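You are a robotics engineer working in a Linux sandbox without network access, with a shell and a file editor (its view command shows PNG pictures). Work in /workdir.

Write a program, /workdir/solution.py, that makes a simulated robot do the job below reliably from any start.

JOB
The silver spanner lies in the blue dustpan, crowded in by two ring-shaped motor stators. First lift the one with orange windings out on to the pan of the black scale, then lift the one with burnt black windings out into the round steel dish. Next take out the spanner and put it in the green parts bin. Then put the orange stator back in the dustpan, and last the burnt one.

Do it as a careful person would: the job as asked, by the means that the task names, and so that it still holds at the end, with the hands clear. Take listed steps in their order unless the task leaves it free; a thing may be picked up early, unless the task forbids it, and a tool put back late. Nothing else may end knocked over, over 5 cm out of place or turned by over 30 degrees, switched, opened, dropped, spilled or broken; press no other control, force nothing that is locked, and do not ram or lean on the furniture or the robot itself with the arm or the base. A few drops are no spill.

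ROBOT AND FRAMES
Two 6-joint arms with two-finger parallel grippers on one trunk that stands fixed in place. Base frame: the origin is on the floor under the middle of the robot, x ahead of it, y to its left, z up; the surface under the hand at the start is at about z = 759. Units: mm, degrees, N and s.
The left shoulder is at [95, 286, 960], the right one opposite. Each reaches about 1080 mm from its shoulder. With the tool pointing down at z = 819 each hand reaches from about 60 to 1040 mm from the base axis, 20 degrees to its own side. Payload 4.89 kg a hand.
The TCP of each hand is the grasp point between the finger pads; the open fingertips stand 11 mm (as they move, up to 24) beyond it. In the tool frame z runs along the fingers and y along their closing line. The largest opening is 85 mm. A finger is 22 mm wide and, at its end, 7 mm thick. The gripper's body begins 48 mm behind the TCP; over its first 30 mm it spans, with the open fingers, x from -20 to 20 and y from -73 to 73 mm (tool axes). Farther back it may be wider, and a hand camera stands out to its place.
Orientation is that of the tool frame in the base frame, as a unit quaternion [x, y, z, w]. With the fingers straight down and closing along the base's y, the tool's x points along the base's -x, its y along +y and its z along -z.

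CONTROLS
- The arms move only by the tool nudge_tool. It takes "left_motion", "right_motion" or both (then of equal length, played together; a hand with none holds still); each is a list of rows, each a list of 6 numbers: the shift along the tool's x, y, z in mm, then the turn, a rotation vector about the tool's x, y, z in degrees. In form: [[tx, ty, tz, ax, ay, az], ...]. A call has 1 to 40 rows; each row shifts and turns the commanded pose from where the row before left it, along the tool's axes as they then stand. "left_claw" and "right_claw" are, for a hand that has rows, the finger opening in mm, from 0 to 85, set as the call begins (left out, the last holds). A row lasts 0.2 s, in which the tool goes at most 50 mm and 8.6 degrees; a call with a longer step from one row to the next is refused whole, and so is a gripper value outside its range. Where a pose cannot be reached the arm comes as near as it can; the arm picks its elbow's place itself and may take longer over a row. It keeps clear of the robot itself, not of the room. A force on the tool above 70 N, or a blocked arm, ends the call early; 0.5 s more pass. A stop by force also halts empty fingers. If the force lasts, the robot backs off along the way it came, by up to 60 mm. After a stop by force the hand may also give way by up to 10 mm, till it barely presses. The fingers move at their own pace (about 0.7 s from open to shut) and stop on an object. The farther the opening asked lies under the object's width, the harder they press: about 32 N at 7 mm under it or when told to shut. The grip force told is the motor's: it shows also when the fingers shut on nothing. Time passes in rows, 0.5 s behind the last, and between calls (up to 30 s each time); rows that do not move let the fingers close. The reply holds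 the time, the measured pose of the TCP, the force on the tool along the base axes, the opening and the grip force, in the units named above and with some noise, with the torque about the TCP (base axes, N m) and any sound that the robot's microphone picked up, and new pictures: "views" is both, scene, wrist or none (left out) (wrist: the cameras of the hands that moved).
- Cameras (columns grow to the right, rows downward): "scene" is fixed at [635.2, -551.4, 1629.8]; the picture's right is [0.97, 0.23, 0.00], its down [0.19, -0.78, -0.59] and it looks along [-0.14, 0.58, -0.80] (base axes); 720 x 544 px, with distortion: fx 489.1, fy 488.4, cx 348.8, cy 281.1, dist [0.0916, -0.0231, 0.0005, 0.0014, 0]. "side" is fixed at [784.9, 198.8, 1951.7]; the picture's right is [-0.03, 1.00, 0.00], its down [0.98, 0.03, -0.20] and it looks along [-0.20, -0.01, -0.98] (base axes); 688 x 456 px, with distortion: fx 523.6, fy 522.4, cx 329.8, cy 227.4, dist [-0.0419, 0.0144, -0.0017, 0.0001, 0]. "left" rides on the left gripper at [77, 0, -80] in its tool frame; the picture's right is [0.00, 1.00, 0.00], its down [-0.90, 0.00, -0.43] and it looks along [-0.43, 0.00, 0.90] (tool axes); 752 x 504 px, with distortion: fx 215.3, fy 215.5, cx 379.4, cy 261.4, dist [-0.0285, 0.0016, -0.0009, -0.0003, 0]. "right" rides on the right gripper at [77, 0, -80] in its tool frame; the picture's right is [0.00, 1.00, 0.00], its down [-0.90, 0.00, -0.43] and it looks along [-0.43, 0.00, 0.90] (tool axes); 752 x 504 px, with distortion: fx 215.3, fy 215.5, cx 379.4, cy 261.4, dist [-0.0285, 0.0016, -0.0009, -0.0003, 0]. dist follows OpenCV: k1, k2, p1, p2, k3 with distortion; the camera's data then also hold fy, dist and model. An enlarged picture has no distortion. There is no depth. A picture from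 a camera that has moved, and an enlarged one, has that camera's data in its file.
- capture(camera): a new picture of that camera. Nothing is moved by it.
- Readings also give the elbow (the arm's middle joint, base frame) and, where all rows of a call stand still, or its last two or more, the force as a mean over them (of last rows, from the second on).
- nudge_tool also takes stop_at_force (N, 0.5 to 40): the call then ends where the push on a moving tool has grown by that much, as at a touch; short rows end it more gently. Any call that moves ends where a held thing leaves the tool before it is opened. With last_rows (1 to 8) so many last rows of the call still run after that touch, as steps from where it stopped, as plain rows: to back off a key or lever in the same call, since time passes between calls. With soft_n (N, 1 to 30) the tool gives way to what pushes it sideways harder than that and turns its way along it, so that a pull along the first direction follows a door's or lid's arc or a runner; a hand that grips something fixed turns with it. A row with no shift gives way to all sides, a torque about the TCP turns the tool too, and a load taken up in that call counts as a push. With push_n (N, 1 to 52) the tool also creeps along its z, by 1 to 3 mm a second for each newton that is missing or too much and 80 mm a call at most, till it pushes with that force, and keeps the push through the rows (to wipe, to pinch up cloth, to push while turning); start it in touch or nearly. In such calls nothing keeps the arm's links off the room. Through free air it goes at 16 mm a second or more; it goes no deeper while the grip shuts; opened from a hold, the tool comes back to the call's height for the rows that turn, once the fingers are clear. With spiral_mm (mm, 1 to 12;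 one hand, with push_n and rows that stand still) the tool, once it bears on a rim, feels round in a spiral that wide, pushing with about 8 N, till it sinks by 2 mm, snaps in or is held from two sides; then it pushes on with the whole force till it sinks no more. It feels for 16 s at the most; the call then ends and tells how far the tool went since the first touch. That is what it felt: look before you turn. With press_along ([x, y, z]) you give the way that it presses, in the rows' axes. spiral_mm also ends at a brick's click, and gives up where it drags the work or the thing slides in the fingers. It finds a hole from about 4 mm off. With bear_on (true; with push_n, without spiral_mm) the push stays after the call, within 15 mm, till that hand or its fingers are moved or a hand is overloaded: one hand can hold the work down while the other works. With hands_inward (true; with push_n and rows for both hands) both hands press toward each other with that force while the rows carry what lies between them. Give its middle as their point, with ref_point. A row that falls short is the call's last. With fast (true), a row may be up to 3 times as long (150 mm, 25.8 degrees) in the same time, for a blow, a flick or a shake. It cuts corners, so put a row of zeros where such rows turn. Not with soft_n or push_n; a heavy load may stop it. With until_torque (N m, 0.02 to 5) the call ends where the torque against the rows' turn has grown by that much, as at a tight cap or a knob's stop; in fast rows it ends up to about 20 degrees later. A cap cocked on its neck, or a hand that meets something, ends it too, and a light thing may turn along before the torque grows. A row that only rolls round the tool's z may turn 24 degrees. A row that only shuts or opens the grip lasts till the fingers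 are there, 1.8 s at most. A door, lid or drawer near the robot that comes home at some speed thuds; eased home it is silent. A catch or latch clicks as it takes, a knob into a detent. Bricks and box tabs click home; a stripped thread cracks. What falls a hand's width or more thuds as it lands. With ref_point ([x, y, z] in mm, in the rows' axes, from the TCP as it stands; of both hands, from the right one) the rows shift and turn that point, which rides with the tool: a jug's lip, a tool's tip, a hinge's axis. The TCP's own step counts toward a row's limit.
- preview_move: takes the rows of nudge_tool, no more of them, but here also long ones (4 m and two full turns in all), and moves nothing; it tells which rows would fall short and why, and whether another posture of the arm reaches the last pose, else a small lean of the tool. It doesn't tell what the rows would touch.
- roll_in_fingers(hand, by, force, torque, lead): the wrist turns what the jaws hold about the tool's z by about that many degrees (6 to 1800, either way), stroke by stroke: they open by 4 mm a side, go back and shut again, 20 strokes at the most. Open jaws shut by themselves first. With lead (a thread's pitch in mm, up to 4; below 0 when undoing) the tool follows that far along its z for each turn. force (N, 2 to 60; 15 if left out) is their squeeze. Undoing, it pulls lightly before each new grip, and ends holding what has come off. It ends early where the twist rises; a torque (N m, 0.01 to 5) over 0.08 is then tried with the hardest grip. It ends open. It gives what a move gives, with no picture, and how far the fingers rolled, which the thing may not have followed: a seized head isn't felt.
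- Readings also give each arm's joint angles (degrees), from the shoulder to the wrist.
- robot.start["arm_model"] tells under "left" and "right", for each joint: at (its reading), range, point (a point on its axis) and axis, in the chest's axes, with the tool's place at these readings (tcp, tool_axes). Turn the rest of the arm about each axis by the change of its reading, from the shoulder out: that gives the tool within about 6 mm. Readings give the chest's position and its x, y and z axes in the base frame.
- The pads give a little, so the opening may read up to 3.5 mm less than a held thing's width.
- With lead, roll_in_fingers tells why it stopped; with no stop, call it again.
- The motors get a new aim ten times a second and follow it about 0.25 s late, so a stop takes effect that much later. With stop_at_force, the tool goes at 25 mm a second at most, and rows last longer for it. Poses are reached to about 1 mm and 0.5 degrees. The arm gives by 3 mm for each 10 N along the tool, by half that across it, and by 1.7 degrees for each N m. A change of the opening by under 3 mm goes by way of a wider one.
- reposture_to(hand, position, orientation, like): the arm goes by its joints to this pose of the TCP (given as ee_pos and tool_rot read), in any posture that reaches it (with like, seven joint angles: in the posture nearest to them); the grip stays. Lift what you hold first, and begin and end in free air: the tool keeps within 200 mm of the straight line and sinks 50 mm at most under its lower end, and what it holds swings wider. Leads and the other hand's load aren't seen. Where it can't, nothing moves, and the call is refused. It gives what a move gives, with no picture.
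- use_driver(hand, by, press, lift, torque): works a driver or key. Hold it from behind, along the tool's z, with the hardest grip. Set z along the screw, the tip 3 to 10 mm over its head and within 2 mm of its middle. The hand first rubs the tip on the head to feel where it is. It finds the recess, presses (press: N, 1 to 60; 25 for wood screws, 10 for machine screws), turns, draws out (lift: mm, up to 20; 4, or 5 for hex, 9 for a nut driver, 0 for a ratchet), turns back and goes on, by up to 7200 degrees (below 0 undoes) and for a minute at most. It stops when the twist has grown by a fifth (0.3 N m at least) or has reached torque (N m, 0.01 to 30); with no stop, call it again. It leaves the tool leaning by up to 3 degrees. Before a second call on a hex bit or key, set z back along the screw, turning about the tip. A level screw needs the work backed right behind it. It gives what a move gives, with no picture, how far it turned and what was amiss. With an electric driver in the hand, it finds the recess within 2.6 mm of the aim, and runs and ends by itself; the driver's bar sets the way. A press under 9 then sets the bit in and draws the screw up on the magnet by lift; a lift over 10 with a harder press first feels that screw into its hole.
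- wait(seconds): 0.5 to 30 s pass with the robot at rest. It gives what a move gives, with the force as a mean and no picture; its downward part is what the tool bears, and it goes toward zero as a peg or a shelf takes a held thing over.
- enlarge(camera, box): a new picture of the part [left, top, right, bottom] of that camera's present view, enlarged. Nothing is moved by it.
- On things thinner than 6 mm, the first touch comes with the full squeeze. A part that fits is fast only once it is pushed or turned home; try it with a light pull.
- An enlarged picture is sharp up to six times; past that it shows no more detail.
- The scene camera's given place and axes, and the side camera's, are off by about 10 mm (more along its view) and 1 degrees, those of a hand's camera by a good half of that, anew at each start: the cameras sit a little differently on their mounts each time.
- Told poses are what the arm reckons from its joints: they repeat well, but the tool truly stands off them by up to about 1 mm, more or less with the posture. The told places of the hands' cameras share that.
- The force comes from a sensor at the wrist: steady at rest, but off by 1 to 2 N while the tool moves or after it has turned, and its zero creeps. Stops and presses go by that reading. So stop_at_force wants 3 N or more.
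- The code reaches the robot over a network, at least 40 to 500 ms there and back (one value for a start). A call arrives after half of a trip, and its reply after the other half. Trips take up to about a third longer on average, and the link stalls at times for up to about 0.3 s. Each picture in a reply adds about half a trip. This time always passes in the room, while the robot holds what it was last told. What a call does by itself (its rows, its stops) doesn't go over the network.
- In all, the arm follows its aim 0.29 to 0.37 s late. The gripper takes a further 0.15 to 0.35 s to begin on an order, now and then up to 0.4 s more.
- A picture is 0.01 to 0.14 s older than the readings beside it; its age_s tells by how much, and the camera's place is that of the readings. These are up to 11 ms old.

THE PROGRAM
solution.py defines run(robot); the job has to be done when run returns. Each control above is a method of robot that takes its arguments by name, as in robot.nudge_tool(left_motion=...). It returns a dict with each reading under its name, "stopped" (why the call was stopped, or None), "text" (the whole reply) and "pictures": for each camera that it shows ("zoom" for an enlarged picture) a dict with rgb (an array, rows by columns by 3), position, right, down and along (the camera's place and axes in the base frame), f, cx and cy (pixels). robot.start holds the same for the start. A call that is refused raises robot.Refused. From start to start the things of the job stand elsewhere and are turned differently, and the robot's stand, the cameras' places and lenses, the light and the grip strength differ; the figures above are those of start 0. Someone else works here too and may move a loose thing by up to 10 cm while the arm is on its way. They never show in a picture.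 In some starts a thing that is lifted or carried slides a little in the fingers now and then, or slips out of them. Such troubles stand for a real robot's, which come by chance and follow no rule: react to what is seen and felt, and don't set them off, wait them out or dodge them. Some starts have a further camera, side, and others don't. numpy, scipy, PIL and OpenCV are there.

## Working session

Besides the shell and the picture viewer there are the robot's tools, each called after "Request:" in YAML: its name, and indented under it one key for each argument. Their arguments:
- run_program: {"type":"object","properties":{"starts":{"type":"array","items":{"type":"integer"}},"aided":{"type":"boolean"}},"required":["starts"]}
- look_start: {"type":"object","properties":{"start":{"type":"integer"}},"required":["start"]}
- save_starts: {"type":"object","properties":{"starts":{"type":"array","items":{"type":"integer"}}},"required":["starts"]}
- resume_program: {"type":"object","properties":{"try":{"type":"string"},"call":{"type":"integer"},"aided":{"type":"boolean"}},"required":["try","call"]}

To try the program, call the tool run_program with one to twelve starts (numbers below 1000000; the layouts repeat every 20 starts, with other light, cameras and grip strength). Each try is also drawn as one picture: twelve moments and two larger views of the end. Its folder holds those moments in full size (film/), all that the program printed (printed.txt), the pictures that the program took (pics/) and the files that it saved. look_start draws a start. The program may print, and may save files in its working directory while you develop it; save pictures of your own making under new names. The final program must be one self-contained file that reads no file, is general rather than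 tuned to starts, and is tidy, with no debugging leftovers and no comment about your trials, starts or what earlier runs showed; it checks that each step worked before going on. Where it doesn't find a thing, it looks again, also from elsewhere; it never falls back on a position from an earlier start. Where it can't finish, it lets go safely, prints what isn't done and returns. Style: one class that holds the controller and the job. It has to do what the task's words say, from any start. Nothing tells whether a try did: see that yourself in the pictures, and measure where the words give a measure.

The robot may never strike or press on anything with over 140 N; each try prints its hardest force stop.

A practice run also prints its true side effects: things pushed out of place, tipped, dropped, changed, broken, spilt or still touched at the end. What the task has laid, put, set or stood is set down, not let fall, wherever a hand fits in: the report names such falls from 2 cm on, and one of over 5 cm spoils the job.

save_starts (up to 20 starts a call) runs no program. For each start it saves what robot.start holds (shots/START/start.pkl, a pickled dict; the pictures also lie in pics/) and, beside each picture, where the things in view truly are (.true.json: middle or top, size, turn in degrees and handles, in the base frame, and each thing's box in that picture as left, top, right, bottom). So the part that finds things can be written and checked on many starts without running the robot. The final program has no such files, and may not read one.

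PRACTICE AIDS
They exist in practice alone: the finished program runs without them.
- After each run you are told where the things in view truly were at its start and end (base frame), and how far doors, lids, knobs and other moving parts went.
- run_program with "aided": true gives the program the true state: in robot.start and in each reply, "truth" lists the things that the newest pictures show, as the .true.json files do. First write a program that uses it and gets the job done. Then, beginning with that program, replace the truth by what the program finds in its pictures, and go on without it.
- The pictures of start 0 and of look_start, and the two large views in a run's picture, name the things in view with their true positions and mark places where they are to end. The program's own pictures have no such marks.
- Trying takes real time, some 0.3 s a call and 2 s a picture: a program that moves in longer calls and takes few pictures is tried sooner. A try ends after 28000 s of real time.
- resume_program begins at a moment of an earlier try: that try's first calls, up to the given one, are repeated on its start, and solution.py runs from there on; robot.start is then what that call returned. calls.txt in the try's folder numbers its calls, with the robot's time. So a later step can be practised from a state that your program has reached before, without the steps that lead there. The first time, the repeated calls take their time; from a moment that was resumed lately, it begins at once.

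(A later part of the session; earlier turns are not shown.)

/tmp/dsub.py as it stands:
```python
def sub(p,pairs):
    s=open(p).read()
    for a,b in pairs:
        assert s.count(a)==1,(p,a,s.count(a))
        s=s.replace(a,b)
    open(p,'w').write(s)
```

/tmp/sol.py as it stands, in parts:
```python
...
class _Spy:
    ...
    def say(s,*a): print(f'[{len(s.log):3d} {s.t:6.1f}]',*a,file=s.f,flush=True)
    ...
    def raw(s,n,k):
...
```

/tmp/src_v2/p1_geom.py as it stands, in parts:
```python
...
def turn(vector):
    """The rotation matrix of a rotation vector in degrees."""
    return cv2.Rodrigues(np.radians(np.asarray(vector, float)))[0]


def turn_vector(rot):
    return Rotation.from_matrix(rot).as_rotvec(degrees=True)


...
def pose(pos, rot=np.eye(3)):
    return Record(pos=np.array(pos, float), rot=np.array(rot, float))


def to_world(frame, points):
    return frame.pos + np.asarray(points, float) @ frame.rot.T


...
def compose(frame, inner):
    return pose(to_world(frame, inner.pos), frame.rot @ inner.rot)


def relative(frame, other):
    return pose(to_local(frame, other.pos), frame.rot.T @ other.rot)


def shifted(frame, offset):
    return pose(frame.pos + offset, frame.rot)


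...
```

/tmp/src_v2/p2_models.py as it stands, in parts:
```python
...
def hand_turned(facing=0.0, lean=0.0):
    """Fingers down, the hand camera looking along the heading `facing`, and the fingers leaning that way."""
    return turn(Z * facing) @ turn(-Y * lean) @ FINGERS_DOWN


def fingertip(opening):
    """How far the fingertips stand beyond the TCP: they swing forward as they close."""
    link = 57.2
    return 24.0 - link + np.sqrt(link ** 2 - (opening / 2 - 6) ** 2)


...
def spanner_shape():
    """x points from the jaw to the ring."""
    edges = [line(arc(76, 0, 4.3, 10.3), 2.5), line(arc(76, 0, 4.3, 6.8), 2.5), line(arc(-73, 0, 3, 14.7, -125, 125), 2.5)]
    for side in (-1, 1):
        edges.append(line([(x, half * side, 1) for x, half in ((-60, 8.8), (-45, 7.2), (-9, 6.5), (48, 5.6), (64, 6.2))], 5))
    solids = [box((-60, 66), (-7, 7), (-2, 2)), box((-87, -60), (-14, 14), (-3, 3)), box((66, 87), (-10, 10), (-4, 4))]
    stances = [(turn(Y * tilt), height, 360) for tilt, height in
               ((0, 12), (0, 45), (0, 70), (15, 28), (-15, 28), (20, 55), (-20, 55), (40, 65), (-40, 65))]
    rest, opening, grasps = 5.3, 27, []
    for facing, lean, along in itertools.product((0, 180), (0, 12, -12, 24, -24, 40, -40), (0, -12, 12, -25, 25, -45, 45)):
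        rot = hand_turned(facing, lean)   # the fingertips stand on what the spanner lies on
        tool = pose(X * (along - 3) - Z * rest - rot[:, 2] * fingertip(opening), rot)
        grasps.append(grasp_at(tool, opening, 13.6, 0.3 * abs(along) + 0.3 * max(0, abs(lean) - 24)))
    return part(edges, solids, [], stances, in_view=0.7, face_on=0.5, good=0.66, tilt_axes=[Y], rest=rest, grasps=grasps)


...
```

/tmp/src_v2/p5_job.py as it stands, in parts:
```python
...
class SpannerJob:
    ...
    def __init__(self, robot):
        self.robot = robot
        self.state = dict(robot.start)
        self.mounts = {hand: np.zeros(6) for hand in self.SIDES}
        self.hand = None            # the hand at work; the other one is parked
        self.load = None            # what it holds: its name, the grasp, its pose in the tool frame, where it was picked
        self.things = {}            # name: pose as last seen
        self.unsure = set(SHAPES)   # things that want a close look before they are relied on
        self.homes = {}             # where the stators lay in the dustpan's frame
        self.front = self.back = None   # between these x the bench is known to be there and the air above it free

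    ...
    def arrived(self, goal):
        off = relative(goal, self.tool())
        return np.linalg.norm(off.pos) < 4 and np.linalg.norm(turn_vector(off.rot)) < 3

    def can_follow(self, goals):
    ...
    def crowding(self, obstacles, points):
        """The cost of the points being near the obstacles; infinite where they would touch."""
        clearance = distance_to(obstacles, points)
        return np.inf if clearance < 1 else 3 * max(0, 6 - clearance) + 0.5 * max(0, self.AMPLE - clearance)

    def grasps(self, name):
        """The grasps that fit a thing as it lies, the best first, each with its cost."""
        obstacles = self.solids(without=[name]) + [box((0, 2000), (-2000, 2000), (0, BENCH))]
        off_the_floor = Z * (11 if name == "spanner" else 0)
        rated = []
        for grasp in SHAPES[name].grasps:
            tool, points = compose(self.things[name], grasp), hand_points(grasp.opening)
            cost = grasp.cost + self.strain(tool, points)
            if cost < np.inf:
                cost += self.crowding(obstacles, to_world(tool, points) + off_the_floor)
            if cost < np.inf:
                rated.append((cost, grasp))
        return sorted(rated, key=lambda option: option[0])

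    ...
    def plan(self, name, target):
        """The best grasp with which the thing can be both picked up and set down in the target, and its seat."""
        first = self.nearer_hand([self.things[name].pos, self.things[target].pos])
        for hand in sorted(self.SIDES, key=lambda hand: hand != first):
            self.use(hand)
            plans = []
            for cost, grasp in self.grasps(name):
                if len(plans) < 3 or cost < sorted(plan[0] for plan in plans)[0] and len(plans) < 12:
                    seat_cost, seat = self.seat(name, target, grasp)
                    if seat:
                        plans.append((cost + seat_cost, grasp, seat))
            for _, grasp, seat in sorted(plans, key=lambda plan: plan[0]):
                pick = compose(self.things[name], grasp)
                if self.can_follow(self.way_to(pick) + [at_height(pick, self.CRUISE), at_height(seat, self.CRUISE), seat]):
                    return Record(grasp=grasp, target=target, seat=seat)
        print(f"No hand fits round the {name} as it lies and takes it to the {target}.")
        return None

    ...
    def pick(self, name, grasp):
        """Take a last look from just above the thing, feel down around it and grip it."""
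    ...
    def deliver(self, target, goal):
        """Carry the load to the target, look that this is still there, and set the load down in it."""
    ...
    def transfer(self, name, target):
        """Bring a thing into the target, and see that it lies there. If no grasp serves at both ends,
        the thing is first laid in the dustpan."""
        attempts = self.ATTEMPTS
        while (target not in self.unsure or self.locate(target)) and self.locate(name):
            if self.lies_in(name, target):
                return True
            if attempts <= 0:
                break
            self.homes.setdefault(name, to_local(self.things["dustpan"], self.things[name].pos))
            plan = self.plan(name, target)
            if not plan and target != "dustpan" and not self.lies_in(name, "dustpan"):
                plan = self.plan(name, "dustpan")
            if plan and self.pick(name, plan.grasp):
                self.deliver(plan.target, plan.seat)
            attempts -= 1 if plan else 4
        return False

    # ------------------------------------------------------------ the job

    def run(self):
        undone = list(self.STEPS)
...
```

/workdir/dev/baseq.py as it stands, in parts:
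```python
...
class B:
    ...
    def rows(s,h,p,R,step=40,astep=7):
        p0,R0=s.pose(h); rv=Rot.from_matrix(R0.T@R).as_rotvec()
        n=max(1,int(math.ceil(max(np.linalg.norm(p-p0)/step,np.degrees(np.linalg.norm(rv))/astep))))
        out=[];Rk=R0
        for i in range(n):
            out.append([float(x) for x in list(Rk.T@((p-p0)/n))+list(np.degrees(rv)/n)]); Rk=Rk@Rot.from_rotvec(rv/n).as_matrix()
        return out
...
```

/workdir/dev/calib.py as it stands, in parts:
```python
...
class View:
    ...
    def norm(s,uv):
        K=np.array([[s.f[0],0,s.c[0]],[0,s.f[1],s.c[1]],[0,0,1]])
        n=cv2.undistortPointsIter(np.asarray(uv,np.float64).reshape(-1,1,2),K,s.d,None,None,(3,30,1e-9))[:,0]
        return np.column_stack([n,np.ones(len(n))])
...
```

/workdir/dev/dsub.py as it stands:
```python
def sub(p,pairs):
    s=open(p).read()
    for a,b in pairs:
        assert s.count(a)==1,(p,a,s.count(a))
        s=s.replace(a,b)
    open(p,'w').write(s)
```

Request:
run_program:
  starts: [120,121,139,123,142,145,147,148]
  aided: true

```text
start 120: the program ran to its end; ended at 444 s after 237 calls; force stops 0; side effects: spanner was dropped, not set down; spanner was let fall 14 cm into its place; picture: runs/011_start120/film.png
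truly, at the start (base frame, mm): rewound stator middle [702.0, 34.0, 786.0], turned -90.0 degrees; scrap scale pan top [640.0, -266.0, 777.0], turned -90.0 degrees; burnt stator middle [602.0, 34.0, 786.0], turned -90.0 degrees; dish top [652.0, 294.0, 773.0], turned -90.0 degrees; spanner middle [652.0, 24.0, 768.0], turned -90.0 degrees; box for tested parts middle [658.0, 620.0, 821.0], turned -135.0 degrees; dustpan top [652.0, 34.0, 764.0], turned -90.0 degrees; steel parts dish middle [652.0, 294.0, 780.0], turned -90.0 degrees; scrap scale middle [622.0, -266.0, 768.0], turned -90.0 degrees; dustpan middle [652.0, 72.0, 791.0], turned -90.0 degrees; scrap scale tare button middle [536.0, -321.0, 778.0], slid to -0.0 (shut 0.0, open 2.0)
truly, at the end (base frame, mm): rewound stator middle [709.0, 32.0, 786.0], turned -93.0 degrees; scrap scale pan top [640.0, -266.0, 777.0], turned -90.0 degrees; burnt stator middle [610.0, 38.0, 786.0], turned 176.0 degrees; dish top [652.0, 297.0, 773.0], turned -88.0 degrees; spanner middle [646.0, 603.0, 767.0], turned -44.0 degrees; box for tested parts middle [658.0, 620.0, 821.0], turned -135.0 degrees; dustpan top [658.0, 33.0, 764.0], turned -93.0 degrees; scrap scale tare button middle [536.0, -321.0, 778.0], slid to -0.0 (shut 0.0, open 2.0)
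truly, parts that move: scrap scale tare button slides from 0 (shut) to 2 (open) mm: -0 at the start, -0 to -0 on the way, -0 at the end; left front guard clip turns from 0 (shut) to 90 (open) degrees: 90 at the start, 90 to 90 on the way, 90 at the end; meter switch turns from 0 (shut) to 90 (open) degrees: 0 at the start, 0 to 0 on the way, 0 at the end; press ram slides from 0 (shut) to 44 (open) mm: -0 at the start, -0 to -0 on the way, -0 at the end
The orange stator is not in the fingers.
Done: the orange stator to the scale.
The burnt stator is not in the fingers.
Done: the burnt stator to the dish.
The spanner is not in the fingers.
Done: the spanner to the bin.
Done: the orange stator to the dustpan.
The burnt stator is not in the fingers.
Done: the burnt stator to the dustpan.

start 121: the program ran to its end; ended at 488 s after 251 calls; force stops 0; side effects: none; picture: runs/011_start121/film.png
truly, at the start (base frame, mm): rewound stator middle [702.0, -46.0, 786.0], turned -90.0 degrees; scrap scale pan top [640.0, -346.0, 777.0], turned -90.0 degrees; burnt stator middle [602.0, -46.0, 786.0], turned -90.0 degrees; dish top [652.0, 214.0, 773.0], turned -90.0 degrees; spanner middle [652.0, -56.0, 768.0], turned -90.0 degrees; box for tested parts middle [612.0, 573.0, 821.0], turned -169.0 degrees; dustpan top [652.0, -46.0, 764.0], turned -90.0 degrees; steel parts dish middle [652.0, 214.0, 780.0], turned -90.0 degrees; dustpan middle [652.0, -8.0, 791.0], turned -90.0 degrees; scrap scale middle [622.0, -346.0, 768.0], turned -90.0 degrees; scrap scale tare button middle [536.0, -401.0, 778.0], slid to -0.0 (shut 0.0, open 2.0)
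truly, at the end (base frame, mm): rewound stator middle [704.0, -44.0, 786.0], turned 0.0 degrees; scrap scale pan top [640.0, -346.0, 777.0], turned -90.0 degrees; burnt stator middle [604.0, -45.0, 786.0], turned -90.0 degrees; dish top [652.0, 214.0, 773.0], turned -90.0 degrees; spanner middle [612.0, 569.0, 767.0], turned -81.0 degrees; box for tested parts middle [612.0, 573.0, 821.0], turned -169.0 degrees; dustpan top [652.0, -46.0, 764.0], turned -90.0 degrees; scrap scale tare button middle [536.0, -401.0, 778.0], slid to -0.0 (shut 0.0, open 2.0); scrap scale middle [622.0, -346.0, 768.0], turned -90.0 degrees
truly, parts that move: scrap scale tare button slides from 0 (shut) to 2 (open) mm: -0 at the start, -0 to -0 on the way, -0 at the end; meter switch turns from 0 (shut) to 90 (open) degrees: 0 at the start, 0 to 0 on the way, 0 at the end; left front guard clip turns from 0 (shut) to 90 (open) degrees: 90 at the start, 90 to 90 on the way, 90 at the end
Done: the orange stator to the scale.
Done: the burnt stator to the dish.
The spanner is not in the fingers.
The spanner is not in the fingers.
Done: the spanner to the bin.
The orange stator is not in the fingers.
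Done: the orange stator to the dustpan.
The burnt stator is not in the fingers.
Done: the burnt stator to the dustpan.

start 139: the program ran to its end; ended at 456 s after 234 calls; force stops 0; side effects: burnt stator was dropped, not set down; rewound stator was let fall 4 cm into its place; burnt stator was let fall 8 cm into its place; picture: runs/011_start139/film.png
truly, at the start (base frame, mm): rewound stator middle [752.0, 83.0, 786.0], turned -90.0 degrees; scrap scale pan top [690.0, -217.0, 777.0], turned -90.0 degrees; burnt stator middle [652.0, 83.0, 786.0], turned -90.0 degrees; dish top [702.0, 343.0, 773.0], turned -90.0 degrees; spanner middle [702.0, 73.0, 768.0], turned -90.0 degrees; box for tested parts middle [725.0, 516.0, 821.0], turned -90.0 degrees; dustpan top [702.0, 83.0, 764.0], turned -90.0 degrees; steel parts dish middle [702.0, 343.0, 780.0], turned -90.0 degrees; scrap scale tare button middle [586.0, -272.0, 778.0], slid to -0.0 (shut 0.0, open 2.0); scrap scale middle [672.0, -217.0, 768.0], turned -90.0 degrees
truly, at the end (base frame, mm): rewound stator middle [721.0, 57.0, 786.0], turned 180.0 degrees; scrap scale pan top [690.0, -217.0, 777.0], turned -90.0 degrees; burnt stator middle [637.0, 44.0, 786.0], turned 169.0 degrees; dish top [702.0, 343.0, 773.0], turned -90.0 degrees; spanner middle [728.0, 515.0, 767.0], turned -179.0 degrees; box for tested parts middle [725.0, 516.0, 821.0], turned -90.0 degrees; dustpan top [702.0, 82.0, 764.0], turned -90.0 degrees
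truly, parts that move: scrap scale tare button slides from 0 (shut) to 2 (open) mm: -0 at the start, -0 to -0 on the way, -0 at the end; left front guard clip turns from 0 (shut) to 90 (open) degrees: 90 at the start, 90 to 90 on the way, 90 at the end; meter switch turns from 0 (shut) to 90 (open) degrees: 0 at the start, 0 to 0 on the way, 0 at the end
The orange stator is not in the fingers.
Done: the orange stator to the scale.
The burnt stator is not in the fingers.
Done: the burnt stator to the dish.
The spanner is not in the fingers.
Done: the spanner to the bin.
The orange stator is not in the fingers.
Done: the orange stator to the dustpan.
The burnt stator is not in the fingers.
Done: the burnt stator to the dustpan.

start 123: the program ran to its end; ended at 554 s after 271 calls; force stops 0; side effects: none; picture: runs/011_start123/film.png
truly, at the start (base frame, mm): rewound stator middle [802.0, -17.0, 786.0], turned -90.0 degrees; scrap scale pan top [740.0, -317.0, 777.0], turned -90.0 degrees; burnt stator middle [702.0, -17.0, 786.0], turned -90.0 degrees; dish top [752.0, 243.0, 773.0], turned -90.0 degrees; spanner middle [752.0, -27.0, 768.0], turned -90.0 degrees; box for tested parts middle [836.0, 484.0, 821.0], turned -59.0 degrees; dustpan top [752.0, -17.0, 764.0], turned -90.0 degrees; steel parts dish middle [752.0, 243.0, 780.0], turned -90.0 degrees
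truly, at the end (base frame, mm): rewound stator middle [805.0, -25.0, 786.0], turned -87.0 degrees; scrap scale pan top [740.0, -317.0, 777.0], turned -90.0 degrees; burnt stator middle [704.0, -31.0, 786.0], turned -87.0 degrees; dish top [751.0, 244.0, 773.0], turned -89.0 degrees; spanner middle [832.0, 481.0, 767.0], turned -148.0 degrees; box for tested parts middle [836.0, 484.0, 821.0], turned -59.0 degrees; dustpan top [752.0, -29.0, 764.0], turned -87.0 degrees; scrap scale tare button middle [636.0, -372.0, 778.0], slid to -0.0 (shut 0.0, open 2.0)
truly, parts that move: scrap scale tare button slides from 0 (shut) to 2 (open) mm: -0 at the start, -0 to -0 on the way, -0 at the end; meter switch turns from 0 (shut) to 90 (open) degrees: 0 at the start, 0 to 0 on the way, 0 at the end; left front guard clip turns from 0 (shut) to 90 (open) degrees: 90 at the start, 90 to 90 on the way, 90 at the end
The orange stator is not in the fingers.
Done: the orange stator to the scale.
The burnt stator is not in the fingers.
Done: the burnt stator to the dish.
The spanner is not in the fingers.
Done: the spanner to the bin.
The orange stator is not in the fingers.
Done: the orange stator to the dustpan.
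The burnt stator is not in the fingers.
Done: the burnt stator to the dustpan.

start 142: the program ran to its end; ended at 566 s after 280 calls; force stops 0; side effects: burnt stator was dropped, not set down; burnt stator was let fall 5 cm into its place; picture: runs/011_start142/film.png
truly, at the start (base frame, mm): rewound stator middle [702.0, -117.0, 786.0], turned -90.0 degrees; scrap scale pan top [640.0, -417.0, 777.0], turned -90.0 degrees; burnt stator middle [602.0, -117.0, 786.0], turned -90.0 degrees; dish top [597.0, 228.0, 773.0], turned 167.0 degrees; spanner middle [652.0, -127.0, 768.0], turned -90.0 degrees; box for tested parts middle [769.0, 472.0, 823.0], turned 58.0 degrees; dustpan top [652.0, -117.0, 764.0], turned -90.0 degrees; scrap scale middle [622.0, -417.0, 768.0], turned -90.0 degrees; steel parts dish middle [597.0, 228.0, 780.0], turned 167.0 degrees; scrap scale tare button middle [536.0, -472.0, 778.0], slid to -0.0 (shut 0.0, open 2.0); dustpan middle [652.0, -79.0, 791.0], turned -90.0 degrees
truly, at the end (base frame, mm): rewound stator middle [703.0, -113.0, 786.0], turned 0.0 degrees; scrap scale pan top [640.0, -417.0, 777.0], turned -90.0 degrees; burnt stator middle [587.0, -93.0, 786.0], turned -91.0 degrees; dish top [597.0, 228.0, 773.0], turned 167.0 degrees; spanner middle [768.0, 475.0, 768.0], turned -31.0 degrees; box for tested parts middle [769.0, 472.0, 823.0], turned 58.0 degrees; dustpan top [653.0, -114.0, 764.0], turned -91.0 degrees; scrap scale tare button middle [536.0, -472.0, 778.0], slid to -0.0 (shut 0.0, open 2.0); scrap scale middle [622.0, -417.0, 768.0], turned -90.0 degrees
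truly, parts that move: scrap scale tare button slides from 0 (shut) to 2 (open) mm: -0 at the start, -0 to -0 on the way, -0 at the end; left front guard clip turns from 0 (shut) to 90 (open) degrees: 90 at the start, 90 to 90 on the way, 90 at the end; meter switch turns from 0 (shut) to 90 (open) degrees: 0 at the start, 0 to 0 on the way, 0 at the end; press ram slides from 0 (shut) to 44 (open) mm: -0 at the start, -0 to -0 on the way, -0 at the end; press lever turns from 0 (shut) to 115 (open) degrees: -0 at the start, -0 to -0 on the way, -0 at the end
Done: the orange stator to the scale.
Done: the burnt stator to the dish.
The spanner is not in the fingers.
The spanner is not in the fingers.
Done: the spanner to the bin.
The orange stator is not in the fingers.
Done: the orange stator to the dustpan.
The burnt stator is not in the fingers.
Done: the burnt stator to the dustpan.

start 145: the program ran to its end; ended at 406 s after 206 calls; force stops 0; side effects: none; picture: runs/011_start145/film.png
truly, at the start (base frame, mm): rewound stator middle [702.0, 142.0, 786.0], turned -90.0 degrees; scrap scale pan top [640.0, -158.0, 777.0], turned -90.0 degrees; burnt stator middle [602.0, 142.0, 786.0], turned -90.0 degrees; dish top [652.0, 402.0, 773.0], turned -90.0 degrees; spanner middle [652.0, 132.0, 768.0], turned -90.0 degrees; box for tested parts middle [685.0, 732.0, 821.0], turned 11.0 degrees; dustpan top [652.0, 142.0, 764.0], turned -90.0 degrees; scrap scale tare button middle [536.0, -213.0, 778.0], slid to -0.0 (shut 0.0, open 2.0); scrap scale middle [622.0, -158.0, 768.0], turned -90.0 degrees; dustpan middle [652.0, 179.0, 791.0], turned -90.0 degrees; steel parts dish middle [652.0, 402.0, 780.0], turned -90.0 degrees
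truly, at the end (base frame, mm): rewound stator middle [704.0, 142.0, 786.0], turned -91.0 degrees; scrap scale pan top [640.0, -158.0, 777.0], turned -90.0 degrees; burnt stator middle [603.0, 141.0, 786.0], turned -91.0 degrees; dish top [652.0, 402.0, 773.0], turned -90.0 degrees; spanner middle [685.0, 735.0, 767.0], turned -78.0 degrees; box for tested parts middle [685.0, 732.0, 821.0], turned 11.0 degrees; dustpan top [652.0, 142.0, 764.0], turned -90.0 degrees; steel parts dish middle [652.0, 402.0, 780.0], turned -90.0 degrees
truly, parts that move: scrap scale tare button slides from 0 (shut) to 2 (open) mm: -0 at the start, -0 to -0 on the way, -0 at the end; left front guard clip turns from 0 (shut) to 90 (open) degrees: 90 at the start, 90 to 90 on the way, 90 at the end; press ram slides from 0 (shut) to 44 (open) mm: -0 at the start, -0 to -0 on the way, -0 at the end
Done: the orange stator to the scale.
Done: the burnt stator to the dish.
The spanner is not in the fingers.
Done: the spanner to the bin.
The orange stator is not in the fingers.
Done: the orange stator to the dustpan.
Done: the burnt stator to the dustpan.

start 147: the program ran to its end; ended at 515 s after 250 calls; force stops 0; side effects: spanner was dropped, not set down; spanner was let fall 15 cm into its place; picture: runs/011_start147/film.png
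truly, at the start (base frame, mm): rewound stator middle [802.0, 104.0, 786.0], turned -90.0 degrees; scrap scale pan top [740.0, -196.0, 777.0], turned -90.0 degrees; burnt stator middle [702.0, 104.0, 786.0], turned -90.0 degrees; dish top [774.0, 420.0, 773.0], turned -177.0 degrees; spanner middle [752.0, 94.0, 768.0], turned -90.0 degrees; box for tested parts middle [721.0, 666.0, 821.0], turned -67.0 degrees; dustpan top [752.0, 104.0, 764.0], turned -90.0 degrees; steel parts dish middle [774.0, 420.0, 780.0], turned -177.0 degrees
truly, at the end (base frame, mm): rewound stator middle [740.0, -195.0, 800.0], turned -90.0 degrees; scrap scale pan top [740.0, -196.0, 777.0], turned -90.0 degrees; burnt stator middle [774.0, 420.0, 796.0], turned -90.0 degrees; dish top [774.0, 420.0, 773.0], turned -177.0 degrees; spanner middle [711.0, 491.0, 763.0], turned -135.0 degrees; box for tested parts middle [721.0, 666.0, 821.0], turned -67.0 degrees; dustpan top [752.0, 104.0, 764.0], turned -90.0 degrees
truly, parts that move: left front guard clip turns from 0 (shut) to 90 (open) degrees: 90 at the start, 90 to 90 on the way, 90 at the end; scrap scale tare button slides from 0 (shut) to 2 (open) mm: -0 at the start, -0 to -0 on the way, -0 at the end; meter switch turns from 0 (shut) to 90 (open) degrees: 0 at the start, 0 to 0 on the way, 0 at the end
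Done: the orange stator to the scale.
The burnt stator is not in the fingers.
Done: the burnt stator to the dish.
The spanner is not in the fingers.
The fingers met something on their way down to the spanner.
The fingers met something on their way down to the spanner.
The fingers met something on their way down to the spanner.
The fingers met something on their way down to the spanner.
The fingers met something on their way down to the spanner.
The fingers met something on their way down to the spanner.
The fingers met something on their way down to the spanner.
The fingers met something on their way down to the spanner.
The fingers met something on their way down to the spanner.
Not done: the spanner to the bin.
Not done: the orange stator to the dustpan.
Not done: the burnt stator to the dustpan.

start 148: the program ran to its end; ended at 400 s after 215 calls; force stops 0; side effects: none; picture: runs/011_start148/film.png
truly, at the start (base frame, mm): rewound stator middle [752.0, 111.0, 786.0], turned -90.0 degrees; scrap scale pan top [690.0, -189.0, 777.0], turned -90.0 degrees; burnt stator middle [652.0, 111.0, 786.0], turned -90.0 degrees; dish top [702.0, 371.0, 773.0], turned -90.0 degrees; spanner middle [702.0, 101.0, 768.0], turned -90.0 degrees; box for tested parts middle [747.0, 643.0, 821.0], turned 128.0 degrees; dustpan top [702.0, 111.0, 764.0], turned -90.0 degrees; steel parts dish middle [702.0, 371.0, 780.0], turned -90.0 degrees; scrap scale tare button middle [586.0, -244.0, 778.0], slid to -0.0 (shut 0.0, open 2.0); scrap scale middle [672.0, -189.0, 768.0], turned -90.0 degrees
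truly, at the end (base frame, mm): rewound stator middle [750.0, 113.0, 786.0], turned 179.0 degrees; scrap scale pan top [690.0, -189.0, 777.0], turned -90.0 degrees; burnt stator middle [651.0, 114.0, 786.0], turned 179.0 degrees; dish top [702.0, 371.0, 773.0], turned -90.0 degrees; spanner middle [744.0, 642.0, 767.0], turned -142.0 degrees; box for tested parts middle [747.0, 643.0, 821.0], turned 128.0 degrees; dustpan top [702.0, 111.0, 764.0], turned -90.0 degrees
truly, parts that move: scrap scale tare button slides from 0 (shut) to 2 (open) mm: -0 at the start, -0 to -0 on the way, -0 at the end; left front guard clip turns from 0 (shut) to 90 (open) degrees: 90 at the start, 90 to 90 on the way, 90 at the end; press ram slides from 0 (shut) to 44 (open) mm: -0 at the start, -0 to -0 on the way, -0 at the end
Done: the orange stator to the scale.
Done: the burnt stator to the dish.
The spanner is not in the fingers.
Done: the spanner to the bin.
The orange stator is not in the fingers.
Done: the orange stator to the dustpan.
Done: the burnt stator to the dustpan.
```

```bash
cd /workdir && grep -E "BAD|MISS|PRINT|EVENT|plan|CRASH|INJECT" runs/011_start147/dev.txt | cut -c1-190 | sed -n 1,40p; grep -n -A22 "plan spanner" runs/011_start147/dev.txt | sed -n 24,50p | cut -c1-220; ls runs/011_start147/pics | tail -5
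```

```text
[  1    0.0] find dustpan n1  OK q 0.70 rival 0.38 tried 4 err [0.5 8.6 0. ] yaw 0.4 tilt 0 BAD 0.6s
[  1    0.0] find dustpan n1  OK q 0.59 rival 0.39 tried 4 err [-6.   2.9  0. ] yaw -0.5 tilt 0 BAD 0.6s
[  1    0.0] find dustpan n1  OK q 0.80 rival 0.39 tried 4 err [ 6.3 -0.1  0. ] yaw -0.3 tilt 0 BAD 1.0s
[  1    0.0] find dustpan n1  OK q 0.81 rival 0.00 tried 4 err [-6.6 -8.1  0. ] yaw 0.1 tilt 0 BAD 0.6s
[ 23   47.7] find bin n4  OK q 0.72 rival 0.42 tried 16 err [3.1 5.2 0. ] yaw 1.3 tilt 0 BAD 1.9s
[ 35   79.9] plan orange stator scale left grasp [0. 0. 4.] 85 facing -0 slope 10 -> seat [ 740. -194.  804.] facing 0 cost 10.8 0.8s
[ 54  122.5] PRINT Done: the orange stator to the scale.
[ 66  141.9] plan burnt stator dish left grasp [0. 0. 0.] 85 facing -0 slope 0 -> seat [776. 425. 796.] facing 0 cost 0.0 0.4s
[ 73  159.6] INJECT drop burnt stator 7 of 22
[ 75  162.9] PRINT The burnt stator is not in the fingers.
[ 85  173.0] plan burnt stator dish left grasp [  0. -28.  14.] 30 facing 0 slope 0 -> seat [776. 397. 810.] facing 0 cost 0.0 0.6s
[103  209.3] PRINT Done: the burnt stator to the dish.
[114  225.9] plan spanner bin left grasp [-3. -0. 18.] 27 facing 89 slope 0 -> seat [722. 667. 786.] facing 24 cost 4.6 1.5s
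[122  250.8] INJECT drop spanner 21 of 30
[124  254.1] PRINT The spanner is not in the fingers.
[134  264.7] plan spanner bin left grasp [-58.  -0.  16.] 27 facing 44 slope 24 -> seat [669. 647. 783.] facing 24 cost 16.6 1.4s
[139  282.1] PRINT The fingers met something on their way down to the spanner.
[147  291.2] plan spanner bin left grasp [-58.  -0.  16.] 27 facing 45 slope 24 -> seat [669. 647. 783.] facing 24 cost 16.6 1.2s
[152  309.2] PRINT The fingers met something on their way down to the spanner.
[160  318.0] plan spanner bin left grasp [-58.  -0.  16.] 27 facing 45 slope 24 -> seat [669. 647. 783.] facing 24 cost 16.6 1.5s
[165  336.5] PRINT The fingers met something on their way down to the spanner.
[173  346.4] plan spanner bin left grasp [-58.  -0.  16.] 27 facing 45 slope 24 -> seat [669. 647. 783.] facing 24 cost 16.6 1.0s
[178  363.9] PRINT The fingers met something on their way down to the spanner.
[186  372.7] plan spanner bin left grasp [-58.  -0.  16.] 27 facing 45 slope 24 -> seat [669. 647. 783.] facing 24 cost 16.6 1.1s
[191  390.3] PRINT The fingers met something on their way down to the spanner.
[199  399.1] plan spanner bin left grasp [-58.  -0.  16.] 27 facing 45 slope 24 -> seat [669. 647. 783.] facing 24 cost 16.6 1.2s
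[204  417.5] PRINT The fingers met something on their way down to the spanner.
[212  426.3] plan spanner bin left grasp [-58.  -0.  16.] 27 facing 45 slope 24 -> seat [669. 647. 783.] facing 24 cost 16.6 1.4s
[217  444.4] PRINT The fingers met something on their way down to the spanner.
[225  453.3] plan spanner bin left grasp [-58.  -0.  16.] 27 facing 45 slope 24 -> seat [669. 647. 783.] facing 24 cost 16.6 1.1s
[230  470.9] PRINT The fingers met something on their way down to the spanner.
[238  479.7] plan spanner bin left grasp [-58.  -0.  16.] 27 facing 45 slope 24 -> seat [669. 647. 783.] facing 24 cost 16.6 1.3s
[243  498.1] PRINT The fingers met something on their way down to the spanner.
[251  514.5] PRINT Not done: the spanner to the bin.
[251  514.5] PRINT Not done: the orange stator to the dustpan.
[251  514.5] PRINT Not done: the burnt stator to the dustpan.
--
168:[134  264.7] plan spanner bin left grasp [-58.  -0.  16.] 27 facing 44 slope 24 -> seat [669. 647. 783.] facing 24 cost 16.6 1.4s
169-[135  275.0]  move l 15 {'left_claw': 45.0} [671.2, 453.9, 849.5] w 45.2 F [-0.2, 0.4, -0.2] 
170-[137  275.0] find spanner n1  OK q 0.71 rival 0.00 tried 5 err [1.  4.  1.3] yaw -0.7 tilt 0 0.1s
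171-[138  277.4]  move l 2 {'left_claw': 27.0} [670.8, 455.0, 835.8] w 27.2 F [-0.3, 0.1, -0.3] 
172-[139  282.1]  move l 22 {'stop_at_force': 4} [670.6, 454.8, 785.6] w 27.2 F [-0.2, 0.0, 1.5] stopped in row 19 (left hand): the force on the tool changed by as much as 
173-[139  282.1] PRINT The fingers met something on their way down to the spanner.
174-[140  284.7]  move l 7 {} [670.4, 454.5, 949.4] w 27.2 F [-0.1, -0.2, -0.5] 
175-[141  288.0]  move l 12 {'left_claw': 85.0} [702.6, 450.2, 948.4] w 85.3 F [-1.0, -0.3, 0.0] 
176-[144  291.2]  move l 6 {'left_claw': 85.0} [701.8, 540.0, 948.9] w 85.3 F [-0.9, -0.6, -0.5] 
177-[146  291.2] find dustpan n2  OK q 0.91 rival 0.00 tried 1 err [-0.3  1.3  0. ] yaw -0.8 tilt 0 0.0s
178-[146  291.2] find dish n2  OK q 0.53 rival 0.00 tried 1 err [1.2 0.1 0. ] yaw 0.0 tilt 0 0.0s
179-[146  291.2] find dish n2  OK q 0.54 rival 0.27 tried 9 err [1.2 0.1 0. ] yaw 0.0 tilt 0 0.3s
180-[146  291.2] find bin n2  OK q 0.66 rival 0.00 tried 1 err [0.4 3.8 0. ] yaw 0.7 tilt 0 0.0s
181-[146  291.2] find burnt stator n2  OK q 0.54 rival 0.00 tried 5 err [ 1.3  1.6 -0.1] yaw -0.5 tilt 0 0.3s
182-[146  291.2] find burnt stator n2  OK q 0.54 rival 0.00 tried 13 err [ 1.3  1.6 -0.1] yaw -0.5 tilt 0 0.9s
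183-[146  291.2] find spanner n2 deep OK q 0.78 rival 0.41 tried 19 err [1.4 2.3 1.3] yaw -0.4 tilt 0 1.2s
184-[147  291.2]  preview every row is in reach
185:[147  291.2] plan spanner bin left grasp [-58.  -0.  16.] 27 facing 45 slope 24 -> seat [669. 647. 783.] facing 24 cost 16.6 1.2s
186-[148  301.4]  move l 16 {'left_claw': 45.0} [671.2, 453.0, 851.1] w 45.2 F [-0.1, 0.3, 0.3] 
187-[150  301.4] find spanner n1  OK q 0.70 rival 0.00 tried 5 err [0.7 3.9 1.3] yaw -0.8 tilt 0 0.1s
188-[151  304.5]  move l 2 {'left_claw': 27.0} [670.9, 454.1, 835.4] w 27.2 F [-0.2, 0.2, 0.5] 
189-[152  309.2]  move l 22 {'stop_at_force': 4} [670.5, 453.8, 785.4] w 27.2 F [0.3, -0.2, 0.4] stopped in row 19 (left hand): the force on the tool changed by as much as 
190-[152  309.2] PRINT The fingers met something on their way down to the spanner.
191-[153  311.5]  move l 7 {} [670.1, 454.6, 949.5] w 27.2 F [-0.1, 0.4, -0.7] 
192-[154  314.9]  move l 12 {'left_claw': 85.0} [701.9, 450.8, 948.6] w 85.3 F [-0.8, 0.2, -0.5] 
193-[157  318.0]  move l 6 {'left_claw': 85.0} [702.2, 539.7, 949.5] w 85.3 F [-0.8, -0.4, -0.9] 
286_zoom.png
288_left.json
288_left.png
289_zoom.json
289_zoom.png
```

```bash
cd /workdir && for r in runs/00[789]*; do if grep -q "not in the fingers" $r/dev.txt; then echo $r; grep -B3 -A14 "not in the fingers" $r/dev.txt | grep -E "PRINT|EVENT|find spanner|move" | cut -c1-200 | head -12; fi; done
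```

```text
runs/007_start100
[182  326.5] EVENT moved new ball bearing [1020.  800.  762.] -> [1040.  835.  762.] -90.0 0
[182  326.5]  move l 40 {'stop_at_force': 4} [661.4, 615.8, 792.3] w 0.0 F [0.6, 0.3, 0.5] stopped in row 40 (left hand): the force on the tool changed by as much as 
[182  326.5] PRINT The spanner is not in the fingers.
[183  328.5] EVENT moved bare end shield [1030.  710.  771.] -> [1030.  600.  771.] -90.0 0
[183  328.5] EVENT moved bare end shield [1030.  600.  771.] -> [1030.  710.  771.] -70.0 0
[183  328.5] EVENT moved new ball bearing [1040.  835.  762.] -> [1020.  800.  762.] -90.0 0
[183  328.5] EVENT moved new ball bearing [1020.  800.  762.] -> [1040.  835.  762.] -90.0 0
[183  328.5]  move l 3 {'left_claw': 27.0} [661.4, 615.8, 792.3] w 26.9 F [0.0, 0.4, 0.2] 
[184  330.6] EVENT moved bare end shield [1030.  710.  771.] -> [1030.  600.  771.] -90.0 0
[184  330.6] EVENT moved bare end shield [1030.  600.  771.] -> [1030.  710.  771.] -70.0 0
[184  330.6] EVENT moved new ball bearing [1040.  835.  762.] -> [1020.  800.  762.] -90.0 0
[184  330.6]  move l 7 {} [662.1, 616.1, 948.8] w 26.9 F [0.4, 1.3, -0.4] 
runs/008_start105
[102  185.6]  move l 3 {'left_claw': 0.0} [652.8, 128.3, 787.7] w 13.7 F [-0.2, -0.4, 0.2] 
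[103  188.0]  move l 33 {} [623.5, 157.9, 872.2] w 0.0 F [-0.7, -0.3, 0.2] stopped in row 9 (left hand): the held thing left the tool; the commanded p
[103  188.0] PRINT The spanner is not in the fingers.
[104  189.9]  move l 3 {'left_claw': 27.0} [623.3, 157.2, 872.0] w 26.6 F [-0.2, -0.4, -0.4] 
[105  191.4]  move l 4 {} [623.4, 157.1, 948.9] w 26.6 F [-1.0, -0.5, -0.5] 
[107  198.3]  move l 17 {'left_claw': 85.0} [613.6, 116.2, 949.8] w 85.3 F [3.1, 0.2, -0.8] 
[110  200.4]  move l 5 {'left_claw': 85.0} [613.0, 206.1, 948.9] w 85.3 F [3.6, -0.5, -0.6] 
[112  200.4] find spanner n2 deep OK q 0.72 sh 1.00 rival 0.52 tried 13 err [ 1.2  1.2 -1. ] yaw -0.9 tilt 0 1.6s
[114  210.0]  move l 20 {'left_claw': 45.0} [653.9, 127.3, 854.2] w 45.4 F [-0.4, -0.5, 0.0] 
[116  210.0] find spanner n1  OK q 0.79 sh 1.00 rival 0.00 tried 5 err [ 1.1  0.4 -1. ] yaw -0.1 tilt 0 0.1s
[117  211.6]  move l 2 {'left_claw': 27.0} [654.3, 126.5, 840.5] w 27.4 F [-0.5, -0.6, 0.2] 
[118  216.4]  move l 22 {'stop_at_force': 4} [654.2, 126.5, 786.7] w 27.4 F [-1.0, 0.5, 1.7] stopped in row 21 (left hand): the force on the tool changed by as much as 
```

```bash
cd /workdir && python - <<'E'
import sys; sys.path.insert(0,'dev')
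from dsub import sub
sub('src/p2_models.py',[("""        rot = hand_turned(facing, lean)   # the fingertips stand on what the spanner lies on
        tool = pose(X * (along - 3) - Z * rest - rot[:, 2] * fingertip(opening), rot)
""","""        rot = hand_turned(facing, lean)   # the fingertips' lowest corners stand on what the spanner lies on
        tool = pose(X * (along - 3) + Z * (11 * abs(rot[2, 0]) - rest) - rot[:, 2] * fingertip(opening), rot)
""")])
sub('src/p1_geom.py',[("""def shifted(frame, offset):""","""def is_near(frame, other, distance, angle):
    off = relative(frame, other)
    return bool(np.linalg.norm(off.pos) < distance and np.linalg.norm(turn_vector(off.rot)) < angle)


def shifted(frame, offset):""")])
sub('src/p5_job.py',[("""        off = relative(goal, self.tool())
        return np.linalg.norm(off.pos) < 4 and np.linalg.norm(turn_vector(off.rot)) < 3
""","""        return is_near(goal, self.tool(), 4, 3)
"""),
("""        self.front = self.back = None ""","""        self.vain = []              # poses of the tool at which a grasp came to nothing
        self.front = self.back = None """),
("""                cost += self.crowding(obstacles, to_world(tool, points) + off_the_floor)
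""","""                cost += self.crowding(obstacles, to_world(tool, points) + off_the_floor)
                cost += 12 * sum(is_near(tool, other, 10, 8) for other in self.vain)
"""),
("""            if plan and self.pick(name, plan.grasp):
                self.deliver(plan.target, plan.seat)
            attempts -= 1 if plan else 4
""","""            attempts -= 1 if plan else 4
            if plan and self.pick(name, plan.grasp):
                self.deliver(plan.target, plan.seat)
            elif plan:
                self.vain.append(plan.pick)
"""),
("return Record(grasp=grasp, target=target, seat=seat)","return Record(grasp=grasp, pick=pick, target=target, seat=seat)"),
])
E
cat > dev/inj_sp.py <<'E'

def _setup(spy,job):
    rng=np.random.default_rng(int(spy.start['pictures']['scene']['rgb'].astype(np.int64).sum())%100000)
    st=Record(armed=False,n=0)
    carry=job.carry
    job.STEPS=job.STEPS[:3]
    def c(goal):
        st.armed=job.load.name=='spanner' and st.n<3 and np.linalg.norm((goal.pos-job.tool().pos)[:2])>100; st.n+=st.armed; st.goal=goal; return carry(goal)
    job.carry=c
    def hook(s,n,k):
        if n=='nudge_tool' and st.armed:
            st.armed=False; h=job.hand; rows=k[h+'_motion']
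            p=job.tool(); D=[]
            for r in rows: p=compose(p,pose(r[:3],turn(r[3:]))); D.append(np.linalg.norm((p.pos-st.goal.pos)[:2]))
            last=max(3,sum(d>70 for d in D)); cut=int(rng.integers(max(2,last//4),last+1)); cut=min(cut,len(rows)-1)
            s.raw(n,{h+'_motion':rows[:cut]})
            s.say('INJECT drop',job.load.name,cut,'of',len(rows))
            s.raw(n,{h+'_motion':[[0.]*6]*2,h+'_claw':26})
            o=dict(s.raw(n,{h+'_motion':rows[cut:cut+1]+[[0.]*6]*2,h+'_claw':0})); o['stopped']='stopped: the held thing left the tool'
            return o
    spy.hook=hook
E
dev/build.sh dev dev/inj_sp.py
```

```text
1239 solution.py
```

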